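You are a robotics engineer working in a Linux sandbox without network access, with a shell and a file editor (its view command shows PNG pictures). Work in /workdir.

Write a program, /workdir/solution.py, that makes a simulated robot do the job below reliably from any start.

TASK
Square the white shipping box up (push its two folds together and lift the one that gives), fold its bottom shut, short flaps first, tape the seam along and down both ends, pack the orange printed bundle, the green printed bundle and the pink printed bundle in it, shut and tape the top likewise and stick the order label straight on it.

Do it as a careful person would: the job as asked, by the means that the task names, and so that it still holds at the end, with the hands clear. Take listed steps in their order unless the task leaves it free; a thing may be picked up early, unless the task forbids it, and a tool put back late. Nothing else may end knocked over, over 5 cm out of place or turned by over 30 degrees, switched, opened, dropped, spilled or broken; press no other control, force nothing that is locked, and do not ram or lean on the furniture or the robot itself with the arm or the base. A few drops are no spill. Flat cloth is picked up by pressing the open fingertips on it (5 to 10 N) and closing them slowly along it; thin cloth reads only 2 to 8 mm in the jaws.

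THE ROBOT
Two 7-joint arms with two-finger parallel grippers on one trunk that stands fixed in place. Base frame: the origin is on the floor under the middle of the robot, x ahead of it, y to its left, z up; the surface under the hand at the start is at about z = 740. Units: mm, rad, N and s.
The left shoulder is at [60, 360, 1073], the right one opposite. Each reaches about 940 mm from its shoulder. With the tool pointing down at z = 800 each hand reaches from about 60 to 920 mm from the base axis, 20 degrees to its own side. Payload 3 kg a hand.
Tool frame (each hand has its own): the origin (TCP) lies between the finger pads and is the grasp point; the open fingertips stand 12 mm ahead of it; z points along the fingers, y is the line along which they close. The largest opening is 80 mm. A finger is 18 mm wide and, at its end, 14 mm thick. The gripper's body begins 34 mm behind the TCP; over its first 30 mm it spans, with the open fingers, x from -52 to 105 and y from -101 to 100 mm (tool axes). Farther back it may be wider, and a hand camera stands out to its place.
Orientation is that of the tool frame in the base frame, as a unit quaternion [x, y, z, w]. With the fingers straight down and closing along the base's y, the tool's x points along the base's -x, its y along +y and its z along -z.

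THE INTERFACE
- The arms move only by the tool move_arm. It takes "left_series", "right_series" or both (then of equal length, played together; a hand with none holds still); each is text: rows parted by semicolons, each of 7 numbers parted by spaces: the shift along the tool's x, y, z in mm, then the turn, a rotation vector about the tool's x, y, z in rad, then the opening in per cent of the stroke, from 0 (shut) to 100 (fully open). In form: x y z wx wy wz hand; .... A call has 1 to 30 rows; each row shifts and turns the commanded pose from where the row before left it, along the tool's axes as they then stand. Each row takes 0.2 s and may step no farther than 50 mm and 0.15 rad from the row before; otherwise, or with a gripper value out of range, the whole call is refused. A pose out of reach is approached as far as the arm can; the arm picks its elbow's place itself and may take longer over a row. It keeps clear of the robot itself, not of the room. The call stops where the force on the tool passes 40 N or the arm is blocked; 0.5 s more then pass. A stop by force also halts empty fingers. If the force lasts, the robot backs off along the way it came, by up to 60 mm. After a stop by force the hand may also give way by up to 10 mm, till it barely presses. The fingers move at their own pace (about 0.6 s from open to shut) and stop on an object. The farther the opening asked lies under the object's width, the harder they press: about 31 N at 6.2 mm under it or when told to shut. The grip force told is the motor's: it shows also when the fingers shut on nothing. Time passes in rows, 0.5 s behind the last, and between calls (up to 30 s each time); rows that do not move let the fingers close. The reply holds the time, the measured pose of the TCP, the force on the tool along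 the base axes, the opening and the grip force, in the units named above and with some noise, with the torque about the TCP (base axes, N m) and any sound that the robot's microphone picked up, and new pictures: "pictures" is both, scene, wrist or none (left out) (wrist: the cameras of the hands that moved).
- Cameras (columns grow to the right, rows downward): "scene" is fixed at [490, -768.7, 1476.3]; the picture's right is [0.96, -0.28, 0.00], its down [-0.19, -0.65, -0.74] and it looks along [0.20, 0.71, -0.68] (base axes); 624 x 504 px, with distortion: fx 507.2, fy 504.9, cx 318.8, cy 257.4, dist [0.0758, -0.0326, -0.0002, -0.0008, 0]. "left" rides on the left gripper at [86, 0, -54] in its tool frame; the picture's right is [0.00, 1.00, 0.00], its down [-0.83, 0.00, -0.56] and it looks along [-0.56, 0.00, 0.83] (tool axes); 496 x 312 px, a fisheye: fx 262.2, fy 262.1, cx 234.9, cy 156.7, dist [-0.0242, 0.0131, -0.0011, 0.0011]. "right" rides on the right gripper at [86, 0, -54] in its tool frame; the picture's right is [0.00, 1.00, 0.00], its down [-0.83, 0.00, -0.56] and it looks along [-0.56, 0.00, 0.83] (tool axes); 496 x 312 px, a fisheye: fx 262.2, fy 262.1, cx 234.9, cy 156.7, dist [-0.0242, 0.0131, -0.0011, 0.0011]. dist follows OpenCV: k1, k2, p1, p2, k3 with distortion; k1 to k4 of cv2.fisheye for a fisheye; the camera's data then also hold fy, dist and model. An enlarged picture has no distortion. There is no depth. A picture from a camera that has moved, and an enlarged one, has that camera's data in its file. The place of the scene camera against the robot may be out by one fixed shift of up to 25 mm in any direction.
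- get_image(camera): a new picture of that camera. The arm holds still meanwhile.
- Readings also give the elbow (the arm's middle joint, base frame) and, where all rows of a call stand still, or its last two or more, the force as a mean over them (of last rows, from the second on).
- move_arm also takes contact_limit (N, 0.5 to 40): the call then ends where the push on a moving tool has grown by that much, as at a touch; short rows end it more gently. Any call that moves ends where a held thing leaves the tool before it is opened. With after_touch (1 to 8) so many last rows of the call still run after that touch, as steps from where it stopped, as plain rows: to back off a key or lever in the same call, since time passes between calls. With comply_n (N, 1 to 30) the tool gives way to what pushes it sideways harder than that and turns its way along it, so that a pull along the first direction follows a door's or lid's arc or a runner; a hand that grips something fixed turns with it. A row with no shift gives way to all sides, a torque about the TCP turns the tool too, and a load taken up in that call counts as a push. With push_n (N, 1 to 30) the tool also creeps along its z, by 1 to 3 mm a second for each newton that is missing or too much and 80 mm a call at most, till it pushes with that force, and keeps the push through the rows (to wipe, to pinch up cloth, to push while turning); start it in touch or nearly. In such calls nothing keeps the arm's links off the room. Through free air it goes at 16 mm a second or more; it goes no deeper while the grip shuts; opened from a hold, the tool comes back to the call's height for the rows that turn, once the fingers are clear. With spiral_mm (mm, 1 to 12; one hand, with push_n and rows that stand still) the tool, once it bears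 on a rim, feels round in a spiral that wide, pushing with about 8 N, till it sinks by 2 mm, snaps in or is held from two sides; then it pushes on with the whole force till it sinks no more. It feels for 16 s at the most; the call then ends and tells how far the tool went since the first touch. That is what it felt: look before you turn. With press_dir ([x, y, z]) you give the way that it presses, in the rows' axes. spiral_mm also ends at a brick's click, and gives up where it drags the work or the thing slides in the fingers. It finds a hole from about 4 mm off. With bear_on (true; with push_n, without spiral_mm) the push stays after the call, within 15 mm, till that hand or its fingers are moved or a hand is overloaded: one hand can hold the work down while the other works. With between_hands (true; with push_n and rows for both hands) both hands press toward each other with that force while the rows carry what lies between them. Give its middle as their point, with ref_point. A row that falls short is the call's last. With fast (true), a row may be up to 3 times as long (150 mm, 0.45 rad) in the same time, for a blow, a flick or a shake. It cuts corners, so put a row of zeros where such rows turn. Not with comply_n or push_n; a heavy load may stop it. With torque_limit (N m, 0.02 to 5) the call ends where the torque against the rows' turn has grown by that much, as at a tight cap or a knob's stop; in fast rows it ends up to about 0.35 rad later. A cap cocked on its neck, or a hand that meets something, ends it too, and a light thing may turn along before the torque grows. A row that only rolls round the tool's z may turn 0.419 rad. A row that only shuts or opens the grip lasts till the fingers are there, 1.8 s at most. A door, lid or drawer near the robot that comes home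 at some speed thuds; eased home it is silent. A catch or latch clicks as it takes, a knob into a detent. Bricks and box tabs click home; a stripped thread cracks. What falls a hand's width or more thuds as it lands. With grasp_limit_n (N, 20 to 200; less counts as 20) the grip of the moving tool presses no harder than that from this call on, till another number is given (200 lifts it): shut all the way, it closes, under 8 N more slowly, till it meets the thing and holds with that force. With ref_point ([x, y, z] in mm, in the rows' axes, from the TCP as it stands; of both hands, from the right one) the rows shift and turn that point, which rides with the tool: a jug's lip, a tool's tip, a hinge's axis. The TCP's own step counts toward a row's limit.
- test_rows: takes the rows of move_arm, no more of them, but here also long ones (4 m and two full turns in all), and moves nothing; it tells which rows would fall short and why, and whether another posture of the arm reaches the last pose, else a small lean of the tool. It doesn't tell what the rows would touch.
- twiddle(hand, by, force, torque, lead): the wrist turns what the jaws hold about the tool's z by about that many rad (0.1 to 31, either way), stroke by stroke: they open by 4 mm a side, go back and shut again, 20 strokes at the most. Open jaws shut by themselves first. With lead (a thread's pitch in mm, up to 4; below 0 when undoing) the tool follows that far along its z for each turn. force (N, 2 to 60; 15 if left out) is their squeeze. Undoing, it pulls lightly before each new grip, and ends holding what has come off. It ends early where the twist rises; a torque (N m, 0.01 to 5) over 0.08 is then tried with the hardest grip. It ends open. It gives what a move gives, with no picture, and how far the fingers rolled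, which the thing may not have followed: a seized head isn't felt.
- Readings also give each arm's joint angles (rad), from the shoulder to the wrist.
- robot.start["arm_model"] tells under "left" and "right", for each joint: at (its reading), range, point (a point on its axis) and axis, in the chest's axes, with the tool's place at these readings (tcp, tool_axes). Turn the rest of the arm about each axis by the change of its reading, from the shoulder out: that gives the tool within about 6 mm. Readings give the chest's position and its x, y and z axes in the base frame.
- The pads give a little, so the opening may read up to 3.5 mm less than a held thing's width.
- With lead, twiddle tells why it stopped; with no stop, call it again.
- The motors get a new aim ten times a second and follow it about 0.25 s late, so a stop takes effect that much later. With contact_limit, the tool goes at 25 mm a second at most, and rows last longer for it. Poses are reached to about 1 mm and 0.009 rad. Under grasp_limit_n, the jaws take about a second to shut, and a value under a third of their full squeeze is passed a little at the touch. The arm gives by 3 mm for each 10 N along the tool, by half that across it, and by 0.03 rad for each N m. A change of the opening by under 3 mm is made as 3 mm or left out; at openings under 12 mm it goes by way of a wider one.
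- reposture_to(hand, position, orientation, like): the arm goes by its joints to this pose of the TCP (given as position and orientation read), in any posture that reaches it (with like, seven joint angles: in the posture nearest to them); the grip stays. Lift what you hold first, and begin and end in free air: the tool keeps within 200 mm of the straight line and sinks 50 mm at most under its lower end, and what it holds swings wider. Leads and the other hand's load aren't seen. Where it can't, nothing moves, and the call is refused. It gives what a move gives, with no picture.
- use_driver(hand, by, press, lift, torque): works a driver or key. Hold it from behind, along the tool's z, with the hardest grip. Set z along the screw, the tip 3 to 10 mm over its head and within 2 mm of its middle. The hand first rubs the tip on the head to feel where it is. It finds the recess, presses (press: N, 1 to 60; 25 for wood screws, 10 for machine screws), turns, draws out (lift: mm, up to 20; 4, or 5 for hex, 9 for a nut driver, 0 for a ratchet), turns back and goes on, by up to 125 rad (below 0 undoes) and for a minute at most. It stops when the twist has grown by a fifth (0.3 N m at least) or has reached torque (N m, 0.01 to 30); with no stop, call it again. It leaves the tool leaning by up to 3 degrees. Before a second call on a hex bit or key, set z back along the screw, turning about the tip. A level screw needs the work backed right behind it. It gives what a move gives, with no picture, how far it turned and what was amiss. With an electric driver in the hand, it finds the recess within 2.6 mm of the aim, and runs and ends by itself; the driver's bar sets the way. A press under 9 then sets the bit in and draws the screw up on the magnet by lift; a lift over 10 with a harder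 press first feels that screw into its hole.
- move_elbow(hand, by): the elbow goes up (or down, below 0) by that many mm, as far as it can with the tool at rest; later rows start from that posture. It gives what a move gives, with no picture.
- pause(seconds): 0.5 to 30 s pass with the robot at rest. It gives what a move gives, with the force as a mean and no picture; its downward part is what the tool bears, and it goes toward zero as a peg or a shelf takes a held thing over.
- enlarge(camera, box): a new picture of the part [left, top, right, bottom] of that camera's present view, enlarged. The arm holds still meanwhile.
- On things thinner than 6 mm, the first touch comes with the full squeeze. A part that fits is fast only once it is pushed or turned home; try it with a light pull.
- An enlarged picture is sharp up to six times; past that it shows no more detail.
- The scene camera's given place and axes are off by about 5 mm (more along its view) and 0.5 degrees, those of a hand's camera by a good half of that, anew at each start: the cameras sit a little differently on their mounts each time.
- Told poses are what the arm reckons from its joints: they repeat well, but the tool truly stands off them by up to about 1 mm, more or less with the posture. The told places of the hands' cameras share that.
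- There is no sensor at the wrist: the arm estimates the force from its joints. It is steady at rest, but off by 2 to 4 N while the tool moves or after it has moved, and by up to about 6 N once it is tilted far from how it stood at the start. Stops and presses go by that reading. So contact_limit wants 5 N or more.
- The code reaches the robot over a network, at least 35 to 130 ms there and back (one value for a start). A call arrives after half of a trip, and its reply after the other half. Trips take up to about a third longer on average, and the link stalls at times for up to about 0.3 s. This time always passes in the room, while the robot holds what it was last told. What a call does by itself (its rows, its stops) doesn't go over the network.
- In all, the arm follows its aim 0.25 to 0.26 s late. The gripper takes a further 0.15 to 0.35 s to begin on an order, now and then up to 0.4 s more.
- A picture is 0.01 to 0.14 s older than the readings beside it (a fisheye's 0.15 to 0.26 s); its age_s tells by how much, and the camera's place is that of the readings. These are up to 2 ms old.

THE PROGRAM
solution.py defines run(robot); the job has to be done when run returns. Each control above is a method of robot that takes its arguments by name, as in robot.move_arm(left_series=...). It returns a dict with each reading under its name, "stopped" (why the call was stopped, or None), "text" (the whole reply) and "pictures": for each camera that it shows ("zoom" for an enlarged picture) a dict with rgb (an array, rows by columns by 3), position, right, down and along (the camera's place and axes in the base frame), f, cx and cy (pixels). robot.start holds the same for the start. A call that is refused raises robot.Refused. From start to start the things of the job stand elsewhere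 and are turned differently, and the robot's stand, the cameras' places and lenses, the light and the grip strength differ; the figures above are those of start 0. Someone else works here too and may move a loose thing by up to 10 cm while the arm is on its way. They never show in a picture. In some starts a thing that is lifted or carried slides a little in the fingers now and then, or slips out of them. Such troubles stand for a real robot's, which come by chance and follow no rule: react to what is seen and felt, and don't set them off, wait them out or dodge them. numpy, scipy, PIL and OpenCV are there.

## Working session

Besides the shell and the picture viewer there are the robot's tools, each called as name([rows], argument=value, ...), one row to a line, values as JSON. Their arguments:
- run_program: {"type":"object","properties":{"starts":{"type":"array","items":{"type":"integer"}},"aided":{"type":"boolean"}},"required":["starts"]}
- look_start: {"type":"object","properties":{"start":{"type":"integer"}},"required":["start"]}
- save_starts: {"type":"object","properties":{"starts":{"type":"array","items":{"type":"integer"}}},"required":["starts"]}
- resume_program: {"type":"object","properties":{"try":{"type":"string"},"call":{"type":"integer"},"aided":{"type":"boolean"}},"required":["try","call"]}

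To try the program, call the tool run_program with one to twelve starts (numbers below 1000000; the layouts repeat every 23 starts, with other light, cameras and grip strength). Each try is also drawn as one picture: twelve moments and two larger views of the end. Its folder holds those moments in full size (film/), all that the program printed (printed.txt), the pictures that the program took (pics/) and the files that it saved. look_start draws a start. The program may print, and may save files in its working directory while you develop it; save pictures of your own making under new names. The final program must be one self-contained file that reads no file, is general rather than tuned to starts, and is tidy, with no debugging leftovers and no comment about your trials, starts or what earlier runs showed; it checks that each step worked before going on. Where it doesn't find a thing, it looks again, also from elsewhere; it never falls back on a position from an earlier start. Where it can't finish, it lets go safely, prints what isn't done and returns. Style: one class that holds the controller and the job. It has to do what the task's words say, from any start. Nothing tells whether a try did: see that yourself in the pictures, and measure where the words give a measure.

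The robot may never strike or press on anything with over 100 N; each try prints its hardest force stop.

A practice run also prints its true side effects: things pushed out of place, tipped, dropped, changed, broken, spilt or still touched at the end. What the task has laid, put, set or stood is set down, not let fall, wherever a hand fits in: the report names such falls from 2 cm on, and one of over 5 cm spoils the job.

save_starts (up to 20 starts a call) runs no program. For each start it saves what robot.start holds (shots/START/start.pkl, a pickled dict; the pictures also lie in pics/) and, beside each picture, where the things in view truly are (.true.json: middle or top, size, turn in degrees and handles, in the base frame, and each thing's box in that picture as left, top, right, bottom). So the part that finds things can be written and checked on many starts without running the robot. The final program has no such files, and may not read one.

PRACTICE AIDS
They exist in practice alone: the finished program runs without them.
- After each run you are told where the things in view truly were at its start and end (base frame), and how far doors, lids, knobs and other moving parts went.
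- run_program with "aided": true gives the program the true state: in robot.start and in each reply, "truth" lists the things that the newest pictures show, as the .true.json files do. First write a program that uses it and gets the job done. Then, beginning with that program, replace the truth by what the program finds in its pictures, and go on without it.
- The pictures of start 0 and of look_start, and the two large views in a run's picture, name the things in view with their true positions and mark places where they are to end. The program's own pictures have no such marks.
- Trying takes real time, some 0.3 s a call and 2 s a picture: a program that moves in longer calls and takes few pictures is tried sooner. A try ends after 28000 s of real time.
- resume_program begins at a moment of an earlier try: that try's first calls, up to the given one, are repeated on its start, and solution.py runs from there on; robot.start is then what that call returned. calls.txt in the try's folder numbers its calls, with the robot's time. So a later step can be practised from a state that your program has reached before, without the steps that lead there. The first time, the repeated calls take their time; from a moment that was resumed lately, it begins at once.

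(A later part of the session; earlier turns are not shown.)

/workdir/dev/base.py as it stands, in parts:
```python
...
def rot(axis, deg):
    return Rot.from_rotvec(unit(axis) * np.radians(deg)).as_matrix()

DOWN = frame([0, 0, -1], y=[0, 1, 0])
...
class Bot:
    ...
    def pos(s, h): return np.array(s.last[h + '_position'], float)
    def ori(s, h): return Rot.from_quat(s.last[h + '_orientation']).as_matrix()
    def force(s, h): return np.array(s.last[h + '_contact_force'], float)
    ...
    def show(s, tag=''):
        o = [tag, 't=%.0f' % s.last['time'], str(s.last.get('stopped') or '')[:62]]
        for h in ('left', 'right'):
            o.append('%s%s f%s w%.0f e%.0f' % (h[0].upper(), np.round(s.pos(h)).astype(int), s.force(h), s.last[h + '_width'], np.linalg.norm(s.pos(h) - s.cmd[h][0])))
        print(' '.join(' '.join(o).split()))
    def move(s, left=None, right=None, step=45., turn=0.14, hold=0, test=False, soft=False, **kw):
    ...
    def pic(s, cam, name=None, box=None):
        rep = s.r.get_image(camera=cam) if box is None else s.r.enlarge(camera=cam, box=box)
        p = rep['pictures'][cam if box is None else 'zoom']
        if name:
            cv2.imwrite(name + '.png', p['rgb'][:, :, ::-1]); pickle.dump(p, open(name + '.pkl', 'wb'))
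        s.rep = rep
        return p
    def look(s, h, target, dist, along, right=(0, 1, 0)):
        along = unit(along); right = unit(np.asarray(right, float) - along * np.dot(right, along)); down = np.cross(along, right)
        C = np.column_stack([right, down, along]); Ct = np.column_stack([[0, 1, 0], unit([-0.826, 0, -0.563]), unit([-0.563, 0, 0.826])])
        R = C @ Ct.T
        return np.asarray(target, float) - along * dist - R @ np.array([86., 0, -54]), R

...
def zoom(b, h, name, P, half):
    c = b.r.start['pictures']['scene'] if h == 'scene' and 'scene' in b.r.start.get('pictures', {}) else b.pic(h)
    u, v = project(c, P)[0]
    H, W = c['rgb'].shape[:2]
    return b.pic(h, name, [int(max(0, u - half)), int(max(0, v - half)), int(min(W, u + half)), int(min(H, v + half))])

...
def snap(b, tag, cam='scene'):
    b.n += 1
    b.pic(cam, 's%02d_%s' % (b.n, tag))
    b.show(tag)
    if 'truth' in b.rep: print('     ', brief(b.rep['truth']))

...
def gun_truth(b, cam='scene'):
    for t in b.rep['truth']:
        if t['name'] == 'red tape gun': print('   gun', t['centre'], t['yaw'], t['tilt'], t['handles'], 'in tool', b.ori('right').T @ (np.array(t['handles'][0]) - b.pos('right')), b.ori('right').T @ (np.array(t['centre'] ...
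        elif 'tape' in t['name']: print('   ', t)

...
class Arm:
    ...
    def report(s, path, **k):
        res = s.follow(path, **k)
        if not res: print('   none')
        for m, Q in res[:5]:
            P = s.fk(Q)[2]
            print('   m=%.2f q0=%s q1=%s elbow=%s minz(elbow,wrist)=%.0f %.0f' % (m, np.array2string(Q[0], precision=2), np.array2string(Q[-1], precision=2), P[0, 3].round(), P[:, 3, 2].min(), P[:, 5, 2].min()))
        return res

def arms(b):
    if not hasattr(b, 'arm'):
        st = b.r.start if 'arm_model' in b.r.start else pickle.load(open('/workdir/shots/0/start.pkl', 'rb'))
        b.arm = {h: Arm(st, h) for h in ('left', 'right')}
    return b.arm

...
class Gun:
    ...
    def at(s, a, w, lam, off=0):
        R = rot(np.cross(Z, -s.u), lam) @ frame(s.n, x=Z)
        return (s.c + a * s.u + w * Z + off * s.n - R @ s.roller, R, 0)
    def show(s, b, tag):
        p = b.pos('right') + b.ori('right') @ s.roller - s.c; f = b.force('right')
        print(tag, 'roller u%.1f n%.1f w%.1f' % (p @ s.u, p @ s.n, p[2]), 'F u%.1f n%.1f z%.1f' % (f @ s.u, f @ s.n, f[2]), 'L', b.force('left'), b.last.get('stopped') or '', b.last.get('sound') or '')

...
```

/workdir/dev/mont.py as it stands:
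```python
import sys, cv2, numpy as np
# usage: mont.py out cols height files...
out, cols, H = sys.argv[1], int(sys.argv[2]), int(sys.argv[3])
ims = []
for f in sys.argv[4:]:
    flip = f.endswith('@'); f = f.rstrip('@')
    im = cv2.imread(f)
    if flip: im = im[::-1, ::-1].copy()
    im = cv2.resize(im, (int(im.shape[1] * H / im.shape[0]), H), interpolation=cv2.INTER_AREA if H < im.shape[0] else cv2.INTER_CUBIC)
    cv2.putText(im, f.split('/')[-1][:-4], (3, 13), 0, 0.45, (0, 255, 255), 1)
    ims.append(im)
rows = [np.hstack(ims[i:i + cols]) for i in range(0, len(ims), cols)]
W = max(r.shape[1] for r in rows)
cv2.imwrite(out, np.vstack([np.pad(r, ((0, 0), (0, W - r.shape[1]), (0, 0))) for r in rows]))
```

View /tmp/m.png

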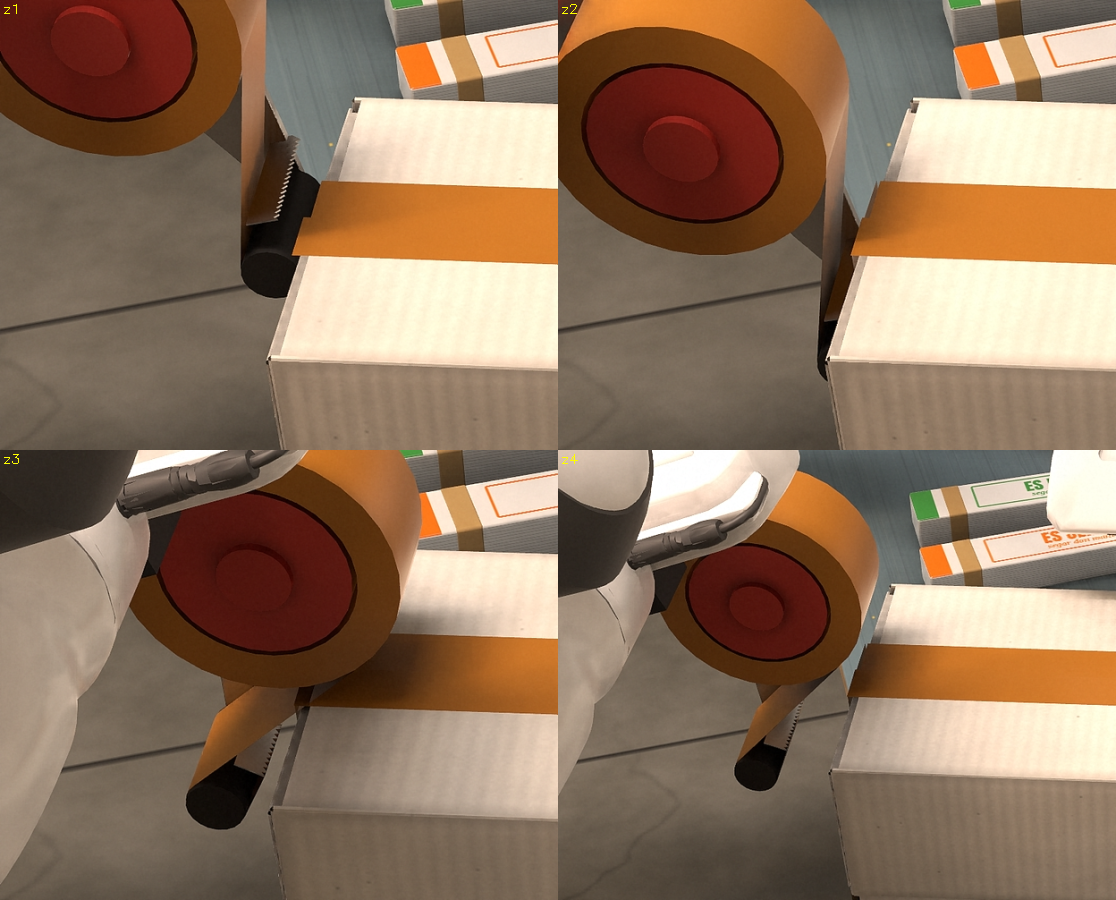

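```bash
cd /workdir; cat > dev/e1.py <<'EOF'
def job(b, robot):
    b.grip['left'] = 40
    G = Gun([654.5, -90, 913.7], 20); u, n = G.u, G.n
    b.move(left=[(b.pos('left') + 60 * Z + 30 * n,), ([650, 250, 1080],)], right=[G.at(-200, 40, 10), G.at(-50, 50, 0)])
    R1 = rot(Z, -110) @ DOWN
    b.move(right=[([700, -280, 1160], b.ori('right')), ([700, -300, 1130], R1)], turn=0.1); b.pic('right'); gun_truth(b)
    b.move(right=[([684, -346, 1050], DOWN), ([684, -346, 820],)], turn=0.1); b.pic('right'); gun_truth(b)
    b.move(right=([684, -346, 768],), step=5, hold=2); b.show('down'); b.move(right=(None, None, 70), hold=3); b.move(right=([684, -346, 950],)); snap(b, 'put'); gun_truth(b)
    T = G.c + 138 * u - 40 * Z
    for al, d in (([-0.25, 0.75, -0.6], 260),):
        p, R = b.look('right', T, d, al, right=[-1, -0.3, 0]); print(p); res = arms(b)['right'].report([(p, R)])
        b.move(right=[([700, -350, 1050], R), (p, R)], soft=True); b.show('look'); b.pic('right', 'r1'); zoom(b, 'right', 'r2', T, 45)
    T = G.c - 138 * u - 40 * Z
    p, R = b.look('left', T, 260, [0.7, -0.45, -0.55], right=[-0.5, -1, 0]); print(p)
    b.move(left=[([450, 200, 1080], R), (p, R)], soft=True); b.show('look'); b.pic('left', 'l1'); zoom(b, 'left', 'l2', T, 60)
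EOF
cat dev/base.py dev/e1.py > solution.py
```

```text
(no output)
```

resume_program(try="034_start0", call=155, aided=true)

```text
start 0: the program ran to its end; ended at 424 s after 5 calls; force stops 0; side effects: none; picture: runs/035_start0/film.png
truly, at the start (base frame, mm): white shipping box middle [703.0, 70.0, 742.0], turned -90.0 degrees; orange printed bundle middle [728.0, 265.0, 754.0], turned 1.0 degrees; white shipping box inside top [663.0, 70.0, 823.0], turned -90.0 degrees; green printed bundle middle [734.0, 340.0, 754.0], turned -1.0 degrees; pink printed bundle middle [692.0, 502.0, 754.0], turned 147.0 degrees; order label middle [773.0, -465.0, 815.0], turned -90.0 degrees; white shipping box right bottom flap middle [621.0, -145.0, 745.0], turned to -0.0 degrees (shut 90.0, open 0.0); white shipping box right wall middle [703.0, -145.0, 745.0], turned to 2.0 degrees (shut 90.0, open 0.0); red tape gun middle [742.0, -326.0, 769.0], turned 2.0 degrees; white shipping box back bottom flap middle [617.0, -90.0, 751.0], turned to 0.0 degrees (shut 90.0, open 0.0); white shipping box back wall middle [703.0, -90.0, 751.0], turned to 178.0 degrees (shut 90.0, open 0.0); white shipping box right top flap middle [785.0, -145.0, 745.0], turned to -0.0 degrees (shut 90.0, open 0.0); white shipping box back top flap middle [789.0, -90.0, 751.0], turned to 0.0 degrees (shut 90.0, open 0.0); white shipping box left bottom flap middle [621.0, 125.0, 748.0], turned to 0.0 degrees (shut 90.0, open 0.0); label feeder middle [799.0, -465.0, 777.0], turned -90.0 degrees; white shipping box left wall middle [703.0, 125.0, 748.0], turned to 2.0 degrees (shut 90.0, open 0.0)
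truly, at the end (base frame, mm): white shipping box middle [628.0, -161.0, 866.0], turned -19.0 degrees; orange printed bundle middle [728.0, 265.0, 754.0], turned 1.0 degrees; white shipping box inside top [655.0, -84.0, 906.0], turned -19.0 degrees; green printed bundle middle [734.0, 340.0, 754.0], turned -1.0 degrees; pink printed bundle middle [692.0, 502.0, 754.0], turned 147.0 degrees; order label middle [773.0, -465.0, 815.0], turned -90.0 degrees; red tape gun middle [705.0, -345.0, 769.0], turned 2.0 degrees; label feeder middle [799.0, -465.0, 777.0], turned -90.0 degrees; white shipping box front top flap middle [628.0, -161.0, 780.0], turned to -0.1 degrees (shut 90.0, open 0.0); white shipping box front bottom flap middle [641.0, -123.0, 912.0], turned to 90.4 degrees (shut 90.0, open 0.0); white shipping box right wall middle [785.0, -129.0, 866.0], turned to 88.9 degrees (shut 90.0, open 0.0); white shipping box right top flap middle [785.0, -129.0, 784.0], turned to 0.0 degrees (shut 90.0, open 0.0); white shipping box back bottom flap middle [671.0, -46.0, 912.0], turned to 90.4 degrees (shut 90.0, open 0.0); white shipping box left bottom flap middle [565.0, -54.0, 905.0], turned to 94.5 degrees (shut 90.0, open 0.0); white shipping box back wall middle [684.0, -7.0, 866.0], turned to 91.1 degrees (shut 90.0, open 0.0); white shipping box left wall middle [527.0, -40.0, 866.0], turned to 88.9 degrees (shut 90.0, open 0.0)
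truly, parts that move: white shipping box right bottom flap turns from 90 (shut) to 0 (open) degrees: -0 at the start, -0 to 93.5 on the way, 93.5 at the end; white shipping box right wall turns from 90 (shut) to 0 (open) degrees: 2 at the start, 2 to 88.9 on the way, 88.9 at the end; white shipping box back bottom flap turns from 90 (shut) to 0 (open) degrees: 0 at the start, 0 to 90.5 on the way, 90.4 at the end; white shipping box back wall turns from 90 (shut) to 0 (open) degrees: 178 at the start, 91.1 to 178 on the way, 91.1 at the end; white shipping box right top flap turns from 90 (shut) to 0 (open) degrees: -0 at the start, -0 to -0 on the way, 0 at the end; white shipping box back top flap turns from 90 (shut) to 0 (open) degrees: 0 at the start, 0 to 1.8 on the way, 1.8 at the end; white shipping box left bottom flap turns from 90 (shut) to 0 (open) degrees: 0 at the start, 0 to 94.5 on the way, 94.5 at the end; white shipping box left wall turns from 90 (shut) to 0 (open) degrees: 2 at the start, 2 to 88.9 on the way, 88.9 at the end
   gun [697.0, -360.0, 1127.0] -110.0 1 [[713.0, -267.0, 1129.0]] in tool [35.5  0.3 -0.2] [-57.4  17.    1.2]
FAIL t=424 stopped in row 26 (right hand): the held thing left the tool; L[ 650 249 1070] f[-0.5 1.5 -2.2] w32 e10 R[ 685 -345 854] f[ 0.5 -0.3 1. ] w0 e0
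FAILED stopped in row 26 (right hand): the held thing left the tool; the commanded pose is now the measured one
failed t=424 stopped in row 26 (right hand): the held thing left the tool; L[ 650 249 1070] f[-0.5 1.5 -2.2] w32 e10 R[ 685 -345 854] f[ 0.5 -0.3 1. ] w0 e0
      BOX[628, -161, 866] y-19 t90 Bw=91 bbf=90 fbf=90 ftf=-0 lbf=94 rbf=94 rtf=0 rw=89
```

View /workdir/runs/035_start0/film.png

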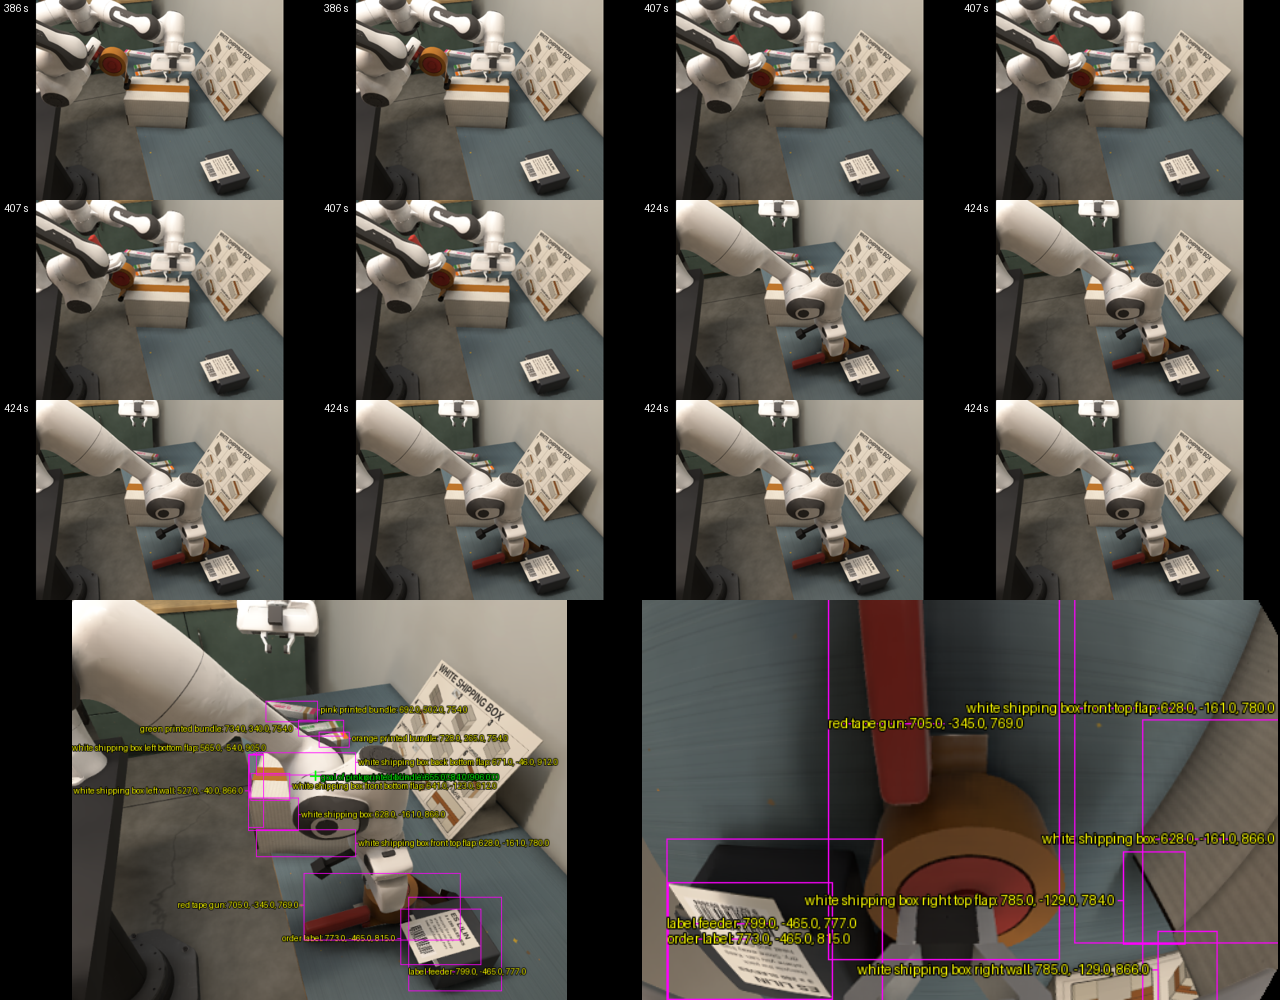

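```bash
cd /workdir; cat > dev/e1.py <<'EOF'
def job(b, robot):
    G = Gun([656, -86, 913.7], 19); u, n = G.u, G.n
    b.move(right=([684, -346, 1000], DOWN, 70)); snap(b, 'put'); gun_truth(b)
    H = np.array([t for t in b.rep['truth'] if t['name'] == 'red tape gun'][0]['handles'][0])
    zoom(b, 'scene', 'g1', H + [70, 0, 0], 70)
    T = G.c + 138 * u - 40 * Z
    for al, d in (([-0.25, 0.75, -0.6], 260),):
        p, R = b.look('right', T, d, al, right=[-1, -0.3, 0]); print(p); res = arms(b)['right'].report([(p, R)])
        b.move(right=[([700, -350, 1050], R), (p, R)], soft=True); b.show('look'); b.pic('right', 'r1'); zoom(b, 'right', 'r2', T, 45)
    T = G.c - 138 * u - 40 * Z
    p, R = b.look('left', T, 260, [0.7, -0.45, -0.55], right=[-0.5, -1, 0]); print(p)
    b.move(left=[([450, 200, 1080], R), (p, R)], soft=True); b.show('look'); b.pic('left', 'l1'); zoom(b, 'left', 'l2', T, 60)
    R = rot(Z, 2) @ DOWN
    b.move(right=[([700, -350, 1050],), (H + [35, 1, 200], R, 70)])
    for dz in (0, -6, -10):
        P = H + [35, 1, dz]
        b.move(right=[(H + [35, 1, 50], R, 70), (P,)], step=20); b.move(right=(None, None, 0), hold=4)
        b.show('grip%d' % dz); t0 = np.array(b.last['right_ft_torque'])
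        o = []
        for a in (1, 2, 3, 5, 8):
            b.move(right=(P, R @ rot([0, 1, 0], a)), hold=2); o.append(round(b.last['right_ft_torque'][1] - t0[1], 2))
        print(o, b.force('right'), b.last['right_gripper_force']); b.move(right=(None, None, 70), hold=3)
    b.move(right=(H + [35, 1, 150], R, 70)); snap(b, 'end'); gun_truth(b)
EOF
cat dev/base.py dev/e1.py > solution.py; tail -3 runs/035_start0/calls.txt
```

```text
158 418.7 s get_image
159 424.3 s move_arm
160 424.3 s get_image
```

resume_program(try="035_start0", call=160, aided=true)

```text
start 0: the program ran to its end; ended at 476 s after 38 calls; force stops 0; side effects: none; picture: runs/036_start0/film.png
truly, at the start (base frame, mm): white shipping box middle [703.0, 70.0, 742.0], turned -90.0 degrees; orange printed bundle middle [728.0, 265.0, 754.0], turned 1.0 degrees; white shipping box inside top [663.0, 70.0, 823.0], turned -90.0 degrees; green printed bundle middle [734.0, 340.0, 754.0], turned -1.0 degrees; pink printed bundle middle [692.0, 502.0, 754.0], turned 147.0 degrees; order label middle [773.0, -465.0, 815.0], turned -90.0 degrees; white shipping box right bottom flap middle [621.0, -145.0, 745.0], turned to -0.0 degrees (shut 90.0, open 0.0); white shipping box right wall middle [703.0, -145.0, 745.0], turned to 2.0 degrees (shut 90.0, open 0.0); red tape gun middle [742.0, -326.0, 769.0], turned 2.0 degrees; white shipping box back bottom flap middle [617.0, -90.0, 751.0], turned to 0.0 degrees (shut 90.0, open 0.0); white shipping box back wall middle [703.0, -90.0, 751.0], turned to 178.0 degrees (shut 90.0, open 0.0); white shipping box right top flap middle [785.0, -145.0, 745.0], turned to -0.0 degrees (shut 90.0, open 0.0); white shipping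 box back top flap middle [789.0, -90.0, 751.0], turned to 0.0 degrees (shut 90.0, open 0.0); white shipping box left bottom flap middle [621.0, 125.0, 748.0], turned to 0.0 degrees (shut 90.0, open 0.0); label feeder middle [799.0, -465.0, 777.0], turned -90.0 degrees; white shipping box left wall middle [703.0, 125.0, 748.0], turned to 2.0 degrees (shut 90.0, open 0.0)
truly, at the end (base frame, mm): white shipping box middle [628.0, -161.0, 866.0], turned -19.0 degrees; orange printed bundle middle [728.0, 265.0, 754.0], turned 1.0 degrees; white shipping box inside top [655.0, -84.0, 906.0], turned -19.0 degrees; green printed bundle middle [734.0, 340.0, 754.0], turned -1.0 degrees; pink printed bundle middle [692.0, 502.0, 754.0], turned 147.0 degrees; order label middle [773.0, -465.0, 815.0], turned -90.0 degrees; red tape gun middle [735.0, -345.0, 769.0], turned 3.0 degrees; label feeder middle [799.0, -465.0, 777.0], turned -90.0 degrees; white shipping box front bottom flap middle [641.0, -123.0, 912.0], turned to 90.4 degrees (shut 90.0, open 0.0); white shipping box front top flap middle [628.0, -161.0, 780.0], turned to -0.1 degrees (shut 90.0, open 0.0); white shipping box right wall middle [785.0, -129.0, 866.0], turned to 88.9 degrees (shut 90.0, open 0.0); white shipping box right top flap middle [785.0, -129.0, 784.0], turned to 0.0 degrees (shut 90.0, open 0.0); white shipping box back bottom flap middle [671.0, -46.0, 912.0], turned to 90.4 degrees (shut 90.0, open 0.0); white shipping box left bottom flap middle [565.0, -54.0, 905.0], turned to 94.5 degrees (shut 90.0, open 0.0); white shipping box left wall middle [527.0, -40.0, 866.0], turned to 88.9 degrees (shut 90.0, open 0.0); white shipping box back wall middle [684.0, -7.0, 866.0], turned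 to 91.1 degrees (shut 90.0, open 0.0)
truly, parts that move: white shipping box right bottom flap turns from 90 (shut) to 0 (open) degrees: -0 at the start, -0 to 93.5 on the way, 93.5 at the end; white shipping box right wall turns from 90 (shut) to 0 (open) degrees: 2 at the start, 2 to 88.9 on the way, 88.9 at the end; white shipping box back bottom flap turns from 90 (shut) to 0 (open) degrees: 0 at the start, 0 to 90.5 on the way, 90.4 at the end; white shipping box back wall turns from 90 (shut) to 0 (open) degrees: 178 at the start, 91.1 to 178 on the way, 91.1 at the end; white shipping box right top flap turns from 90 (shut) to 0 (open) degrees: -0 at the start, -0 to -0 on the way, 0 at the end; white shipping box back top flap turns from 90 (shut) to 0 (open) degrees: 0 at the start, 0 to 1.8 on the way, 1.8 at the end; white shipping box left bottom flap turns from 90 (shut) to 0 (open) degrees: 0 at the start, 0 to 94.5 on the way, 94.5 at the end; white shipping box left wall turns from 90 (shut) to 0 (open) degrees: 2 at the start, 2 to 88.9 on the way, 88.9 at the end
put t=426 L[ 650 249 1070] f[-0.7 1.8 -2.9] w32 e0 R[ 683 -348 1000] f[ 0. -0.7 -0.3] w56 e2
      BOX[628, -161, 866] y-19 t90 Bw=91 bbf=90 btf=2 fbf=90 ftf=-0 lbf=94 lw=89 rtf=0
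   gun [735.0, -346.0, 769.0] 2.0 0 [[642.0, -366.0, 769.0]] in tool [ 42.4 -18.9 230.8] [-50.8   0.2 231.2]
[ 821.5 -233.5 1007. ]
   m=0.64 q0=[-0.08  1.    0.39  0.75 -0.01  1.5  -1.73] q1=[-0.08  1.    0.39  0.75 -0.01  1.5  -1.73] elbow=[ 368. -354. 1181.] minz(elbow,wrist)=1181 1209
   m=0.59 q0=[ 0.33  1.06 -0.65  0.7   0.85  1.64 -1.95] q1=[ 0.33  1.06 -0.65  0.7   0.85  1.64 -1.95] elbow=[ 367. -307. 1171.] minz(elbow,wrist)=1171 1215
   m=0.42 q0=[-0.33  1.31  1.41  0.69 -0.95  1.67 -1.5 ] q1=[-0.33  1.31  1.41  0.69 -0.95  1.67 -1.5 ] elbow=[ 379. -384. 1141.] minz(elbow,wrist)=1141 1203
   m=0.20 q0=[-2.67 -1.33  1.63  0.66  1.67  1.88 -2.01] q1=[-2.67 -1.33  1.63  0.66  1.67  1.88 -2.01] elbow=[ 372. -292. 1143.] minz(elbow,wrist)=1143 1216
   m=0.05 q0=[ 2.81 -1.32 -1.7   0.68 -0.99  1.68 -1.49] q1=[ 2.81 -1.32 -1.7   0.68 -0.99  1.68 -1.49] elbow=[ 379. -384. 1140.] minz(elbow,wrist)=1140 1202
look t=430 L[ 649 249 1070] f[-0.7 0.6 -2.1] w32 e0 R[ 820 -234 1009] f[-0.6 -0.5 0.5] w56 e2
[388.2  44.3 931.9]
look t=435 L[ 465 204 1081] f[-0.8 4.4 -5. ] w32 e0 R[ 821 -234 1008] f[-0.3 -0.2 -0.3] w56 e1
grip0 t=444 L[ 465 204 1081] f[-2. 3.9 -4.8] w32 e0 R[ 678 -365 769] f[-0.8 -1.8 1. ] w22 e1
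[np.float64(-0.11), np.float64(-0.29), np.float64(-0.33), np.float64(-0.25), np.float64(-0.22)] [-0.5  0.   0.7] 30.9
grip-6 t=455 L[ 465 204 1080] f[-1.7 4.2 -4.3] w32 e0 R[ 678 -366 763] f[ 0.9 -0.5 -0.2] w22 e1
[np.float64(-0.59), np.float64(-0.47), np.float64(-0.74), np.float64(-0.59), np.float64(-0.62)] [ 0.6 -0.9  1.1] 31.4
grip-10 t=467 L[ 465 204 1081] f[-2.5 3.9 -4.4] w32 e0 R[ 677 -365 758] f[ 0.7 0.4 -0.2] w22 e1
[np.float64(-0.07), np.float64(-0.21), np.float64(-0.18), np.float64(-0.02), np.float64(-0.19)] [ 0.4 -0.5  0.3] 30.7
end t=476 L[ 465 204 1080] f[-2.4 3.6 -4.4] w32 e0 R[ 677 -366 918] f[ 0.4 -0.2 -1.6] w56 e1
      BOX[628, -161, 866] y-19 t90 bbf=90 fbf=90 ftf=-0 lbf=94 lw=89 rbf=94 rtf=0 rw=89
   gun [735.0, -345.0, 769.0] 3.0 0 [[643.0, -366.0, 769.0]] in tool [ 34.4   1.5 149.2] [-58.5  18.2 149.5]
```

```bash
cd /workdir; cd runs/036_start0; python ../../dev/mont.py /tmp/m.png 3 380 g1.png r1.png r2.png l1.png l2.png s01_put.png
```

```text
(no output)
```

View /tmp/m.png

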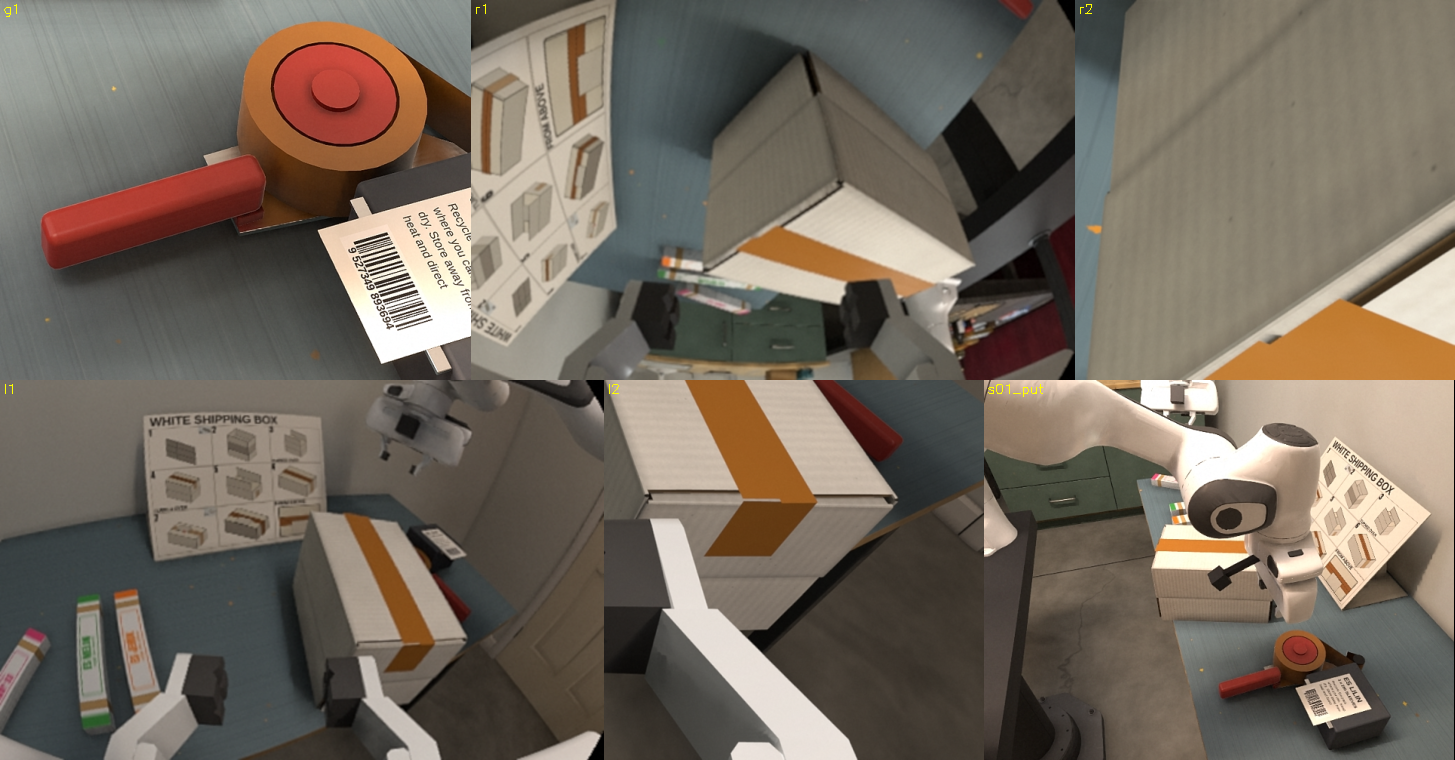

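```bash
cd /workdir; cat > dev/e1.py <<'EOF'
def gun(b):
    b.pic('right')
    return [t for t in b.rep['truth'] if t['name'] == 'red tape gun'][0]
def job(b, robot):
    t = gun(b); H = np.array(t['handles'][0]); Rg = rot(Z, t['yaw'])
    b.move(right=(H + [10, 0, 60], Rg @ DOWN, 0), hold=2); b.move(right=(H + [10, 0, 10],), step=3, contact_limit=5); b.show('top')
    b.move(right=(H + [10, 0, 60], Rg @ DOWN, 70), hold=2)
    for dx, dz, phi in ((35, 0, 0), (40, -8, 0), (40, -6, 12)):
        t = gun(b); H = np.array(t['handles'][0]); Rg = rot(Z, t['yaw'])
        R = Rg @ DOWN @ rot([0, 1, 0], -phi); P = H + Rg @ [dx, 0, dz]
        b.move(right=[(P + 50 * Z, R, 70), (P + 15 * Z,)], step=20); b.move(right=(P,), step=3, contact_limit=6); b.show('at'); P = b.pos('right')
        b.move(right=(None, None, 0), hold=4)
        b.move(right=(P + 60 * Z,), step=6); o = [gun(b)['tilt']]
        for st in (15, 30, 45):
            b.move(right=[(P + 150 * Z,), (P + 60 * Z,)], step=st); o.append(gun(b)['tilt'])
            if o[-1] > 12: break
        print(dx, dz, phi, o, b.last['right_ft_torque']); gun_truth(b); zoom(b, 'scene', 'g%d' % phi, P + 60 * Z, 80)
        b.move(right=(P,), step=6); b.move(right=(None, None, 70), hold=3); b.move(right=(P + 100 * Z,))
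EOF
cat dev/base.py dev/e1.py > solution.py; tail -1 runs/036_start0/calls.txt; python -c "
exec(open('/workdir/dev/base.py').read()); print(DOWN @ rot([0,1,0],-20)*10)"
```

```text
198 475.9 s get_image
[[-9.4  0.   3.4]
 [ 0.  10.   0. ]
 [-3.4  0.  -9.4]]
```

resume_program(try="036_start0", call=198, aided=true)

```text
start 0: the program ran to its end; ended at 542 s after 52 calls; force stops 0; side effects: none; picture: runs/037_start0/film.png
truly, at the start (base frame, mm): white shipping box middle [703.0, 70.0, 742.0], turned -90.0 degrees; orange printed bundle middle [728.0, 265.0, 754.0], turned 1.0 degrees; white shipping box inside top [663.0, 70.0, 823.0], turned -90.0 degrees; green printed bundle middle [734.0, 340.0, 754.0], turned -1.0 degrees; pink printed bundle middle [692.0, 502.0, 754.0], turned 147.0 degrees; order label middle [773.0, -465.0, 815.0], turned -90.0 degrees; white shipping box right bottom flap middle [621.0, -145.0, 745.0], turned to -0.0 degrees (shut 90.0, open 0.0); white shipping box right wall middle [703.0, -145.0, 745.0], turned to 2.0 degrees (shut 90.0, open 0.0); red tape gun middle [742.0, -326.0, 769.0], turned 2.0 degrees; white shipping box back bottom flap middle [617.0, -90.0, 751.0], turned to 0.0 degrees (shut 90.0, open 0.0); white shipping box back wall middle [703.0, -90.0, 751.0], turned to 178.0 degrees (shut 90.0, open 0.0); white shipping box right top flap middle [785.0, -145.0, 745.0], turned to -0.0 degrees (shut 90.0, open 0.0); white shipping box back top flap middle [789.0, -90.0, 751.0], turned to 0.0 degrees (shut 90.0, open 0.0); white shipping box left bottom flap middle [621.0, 125.0, 748.0], turned to 0.0 degrees (shut 90.0, open 0.0); label feeder middle [799.0, -465.0, 777.0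], turned -90.0 degrees; white shipping box left wall middle [703.0, 125.0, 748.0], turned to 2.0 degrees (shut 90.0, open 0.0)
truly, at the end (base frame, mm): white shipping box middle [628.0, -161.0, 866.0], turned -19.0 degrees; orange printed bundle middle [728.0, 265.0, 754.0], turned 1.0 degrees; white shipping box inside top [655.0, -84.0, 906.0], turned -19.0 degrees; green printed bundle middle [734.0, 340.0, 754.0], turned -1.0 degrees; pink printed bundle middle [692.0, 502.0, 754.0], turned 147.0 degrees; order label middle [773.0, -465.0, 815.0], turned -90.0 degrees; red tape gun middle [738.0, -338.0, 769.0], turned 4.0 degrees; label feeder middle [799.0, -465.0, 777.0], turned -90.0 degrees; white shipping box front top flap middle [628.0, -161.0, 780.0], turned to -0.1 degrees (shut 90.0, open 0.0); white shipping box front bottom flap middle [641.0, -123.0, 912.0], turned to 90.4 degrees (shut 90.0, open 0.0); white shipping box right wall middle [785.0, -129.0, 866.0], turned to 88.9 degrees (shut 90.0, open 0.0); white shipping box right bottom flap middle [747.0, -115.0, 906.0], turned to 93.5 degrees (shut 90.0, open 0.0); white shipping box right top flap middle [785.0, -129.0, 784.0], turned to 0.0 degrees (shut 90.0, open 0.0); white shipping box back bottom flap middle [671.0, -46.0, 912.0], turned to 90.4 degrees (shut 90.0, open 0.0); white shipping box left bottom flap middle [565.0, -54.0, 905.0], turned to 94.5 degrees (shut 90.0, open 0.0); white shipping box left wall middle [527.0, -40.0, 866.0], turned to 88.9 degrees (shut 90.0, open 0.0)
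truly, parts that move: white shipping box right bottom flap turns from 90 (shut) to 0 (open) degrees: -0 at the start, -0 to 93.5 on the way, 93.5 at the end; white shipping box right wall turns from 90 (shut) to 0 (open) degrees: 2 at the start, 2 to 88.9 on the way, 88.9 at the end; white shipping box back bottom flap turns from 90 (shut) to 0 (open) degrees: 0 at the start, 0 to 90.4 on the way, 90.4 at the end; white shipping box back wall turns from 90 (shut) to 0 (open) degrees: 178 at the start, 91.1 to 178 on the way, 91.1 at the end; white shipping box right top flap turns from 90 (shut) to 0 (open) degrees: -0 at the start, -0 to -0 on the way, 0 at the end; white shipping box back top flap turns from 90 (shut) to 0 (open) degrees: 0 at the start, 0 to 1.8 on the way, 1.8 at the end; white shipping box left bottom flap turns from 90 (shut) to 0 (open) degrees: 0 at the start, 0 to 94.5 on the way, 94.5 at the end; white shipping box left wall turns from 90 (shut) to 0 (open) degrees: 2 at the start, 2 to 88.9 on the way, 88.9 at the end
top t=481 stopped in row 13 (right hand): the force on the tool changed L[ 465 204 1081] f[-2.6 3.8 -4.3] w32 e0 R[ 653 -365 798] f[-0.2 -0.3 0.7] w0 e0
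at t=485 L[ 465 204 1081] f[-1.8 4.2 -4.2] w32 e0 R[ 678 -365 769] f[ 1.4 -1.5 1.3] w56 e1
35 0 0 [0, 0, 4, 18] [0.0, 0.42, -0.1]
   gun [733.0, -344.0, 812.0] 3.0 18 [[645.0, -366.0, 841.0]] in tool [ 32.9   0.2 -10.2] [-56.   17.4  19.5]
at t=505 L[ 465 204 1081] f[-2. 4. -4.6] w32 e0 R[ 684 -363 761] f[ 0.1 -0.1 -0.8] w56 e1
40 -8 0 [0, 0, 0, 10] [-0.38, 0.25, -0.18]
   gun [737.0, -342.0, 820.0] 3.0 10 [[646.0, -364.0, 837.0]] in tool [ 38.7   0.8 -15.3] [-53.5  17.5   1.1]
at t=525 L[ 465 204 1081] f[-2.7 3.4 -4.8] w32 e0 R[ 685 -360 764] f[ 0.1 -1.2 0. ] w56 e2
40 -6 12 [0, 0, 1, 8] [0.06, 0.14, -0.18]
   gun [736.0, -338.0, 821.0] 4.0 8 [[645.0, -362.0, 835.0]] in tool [ 37.    0.2 -18.6] [-50.8  17.3  13.9]
```

```bash
cd /workdir; sed -n '102,118p' runs/032_start0/calls.txt; cat > dev/e1.py <<'EOF'
def job(b, robot):
    b.grip['left'] = 60
    G = Gun([654.5, -90, 913.7], 20)
    for lam, a in ((0, 142), (0, 136), (-15, 146), (-15, 141), (-28, 146), (-28, 142)):
        b.move(right=[G.at(160, -58, lam)], step=10, turn=0.05, hold=2, soft=True); G.show(b, 'off')
        b.move(right=G.at(a, -58, lam), step=4, hold=2, soft=True); G.show(b, 'in %d %d' % (lam, a)); print('    w', b.last['right_width'])
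        rep = b.move(right=G.at(a, -25, lam), step=4, hold=1, soft=True); G.show(b, 'up')
        if 'rip' in str(rep.get('heard')): break
        b.move(right=[G.at(160, -25, lam)], step=10, soft=True)
    snap(b, 'end'); gun_truth(b)
EOF
cat dev/base.py dev/e1.py > solution.py
```

```text
102 333.3 s get_image
103 334.9 s move_arm
104 334.9 s get_image
105 337.6 s move_arm
106 337.6 s get_image
107 340.2 s move_arm
108 340.3 s get_image
109 342.6 s move_arm
110 342.6 s get_image
111 344.9 s move_arm
112 345.0 s get_image
113 347.4 s move_arm
114 347.4 s get_image
115 349.8 s move_arm
116 351.1 s move_arm
117 352.5 s move_arm
118 353.9 s move_arm
```

resume_program(try="032_start0", call=114, aided=true)

```text
start 0: the program ran to its end; ended at 353 s after 4 calls; force stops 0; side effects: order box back bottom is still touched; order box front bottom is still touched; tape gun is still touched; picture: runs/038_start0/film.png
truly, at the start (base frame, mm): white shipping box middle [703.0, 70.0, 742.0], turned -90.0 degrees; orange printed bundle middle [728.0, 265.0, 754.0], turned 1.0 degrees; white shipping box inside top [663.0, 70.0, 823.0], turned -90.0 degrees; green printed bundle middle [734.0, 340.0, 754.0], turned -1.0 degrees; pink printed bundle middle [692.0, 502.0, 754.0], turned 147.0 degrees; order label middle [773.0, -465.0, 815.0], turned -90.0 degrees; white shipping box right bottom flap middle [621.0, -145.0, 745.0], turned to -0.0 degrees (shut 90.0, open 0.0); white shipping box right wall middle [703.0, -145.0, 745.0], turned to 2.0 degrees (shut 90.0, open 0.0); red tape gun middle [742.0, -326.0, 769.0], turned 2.0 degrees; white shipping box back bottom flap middle [617.0, -90.0, 751.0], turned to 0.0 degrees (shut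 90.0, open 0.0); white shipping box back wall middle [703.0, -90.0, 751.0], turned to 178.0 degrees (shut 90.0, open 0.0); white shipping box right top flap middle [785.0, -145.0, 745.0], turned to -0.0 degrees (shut 90.0, open 0.0); white shipping box back top flap middle [789.0, -90.0, 751.0], turned to 0.0 degrees (shut 90.0, open 0.0); white shipping box left bottom flap middle [621.0, 125.0, 748.0], turned to 0.0 degrees (shut 90.0, open 0.0); label feeder middle [799.0, -465.0, 777.0], turned -90.0 degrees; white shipping box left wall middle [703.0, 125.0, 748.0], turned to 2.0 degrees (shut 90.0, open 0.0)
truly, at the end (base frame, mm): white shipping box middle [626.0, -166.0, 867.0], turned -20.0 degrees; orange printed bundle middle [728.0, 265.0, 754.0], turned 1.0 degrees; white shipping box inside top [653.0, -89.0, 906.0], turned -20.0 degrees; green printed bundle middle [734.0, 340.0, 754.0], turned -1.0 degrees; pink printed bundle middle [692.0, 502.0, 754.0], turned 147.0 degrees; order label middle [773.0, -465.0, 815.0], turned -90.0 degrees; white shipping box left bottom flap middle [564.0, -58.0, 905.0], turned to 94.6 degrees (shut 90.0, open 0.0); white shipping box left wall middle [526.0, -43.0, 866.0], turned to 88.9 degrees (shut 90.0, open 0.0); red tape gun middle [839.0, -155.0, 1030.0], turned 19.0 degrees; white shipping box front bottom flap middle [639.0, -128.0, 912.0], turned to 90.3 degrees (shut 90.0, open 0.0); white shipping box back bottom flap middle [670.0, -51.0, 912.0], turned to 90.4 degrees (shut 90.0, open 0.0); white shipping box left top flap middle [526.0, -44.0, 784.0], turned to 0.0 degrees (shut 90.0, open 0.0); white shipping box back wall middle [684.0, -13.0, 867.0], turned to 91.1 degrees (shut 90.0, open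 0.0); white shipping box right bottom flap middle [745.0, -121.0, 906.0], turned to 93.5 degrees (shut 90.0, open 0.0); white shipping box front top flap middle [626.0, -166.0, 780.0], turned to 1.0 degrees (shut 90.0, open 0.0); white shipping box right wall middle [784.0, -135.0, 867.0], turned to 88.9 degrees (shut 90.0, open 0.0)
truly, parts that move: white shipping box right bottom flap turns from 90 (shut) to 0 (open) degrees: -0 at the start, -0 to 93.5 on the way, 93.5 at the end; white shipping box right wall turns from 90 (shut) to 0 (open) degrees: 2 at the start, 2 to 89 on the way, 88.9 at the end; white shipping box back bottom flap turns from 90 (shut) to 0 (open) degrees: 0 at the start, 0 to 90.4 on the way, 90.4 at the end; white shipping box back wall turns from 90 (shut) to 0 (open) degrees: 178 at the start, 91 to 178 on the way, 91.1 at the end; white shipping box right top flap turns from 90 (shut) to 0 (open) degrees: -0 at the start, -0 to -0 on the way, -0 at the end; white shipping box back top flap turns from 90 (shut) to 0 (open) degrees: 0 at the start, 0 to 0 on the way, 0 at the end; white shipping box left bottom flap turns from 90 (shut) to 0 (open) degrees: 0 at the start, 0 to 94.6 on the way, 94.6 at the end; white shipping box left wall turns from 90 (shut) to 0 (open) degrees: 2 at the start, 2 to 89 on the way, 88.9 at the end
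off roller u159.4 n0.5 w-59.4 F u-2.9 n-1.1 z-7.6 L [-0.6  2.2 10.2]  
in 0 142 roller u148.9 n0.3 w-59.4 F u2.3 n-2.2 z-7.5 L [-0.9  2.4 10.3]  
    w 22.0
   sound: heard rip
up roller u147.7 n-0.2 w-26.5 F u1.3 n-2.1 z-9.0 L [-1.9  2.7 10.9]  
end t=353 L[554 -54 929] f[-1.9 2.7 10.9] w48 e1 R[ 820 -151 1088] f[ 0.5 -2.4 -9. ] w22 e2
      BOX[626, -166, 867] y-20 t90 Bw=91 bbf=90 fbf=90 ftf=1 lbf=95 ltf=0 lw=89 rbf=94 rw=89
   gun [839.0, -155.0, 1030.0] 19.0 92 [[819.0, -150.0, 1123.0]] in tool [35.1 -0.6  0.3] [-58.3  17.9   2.4]
```

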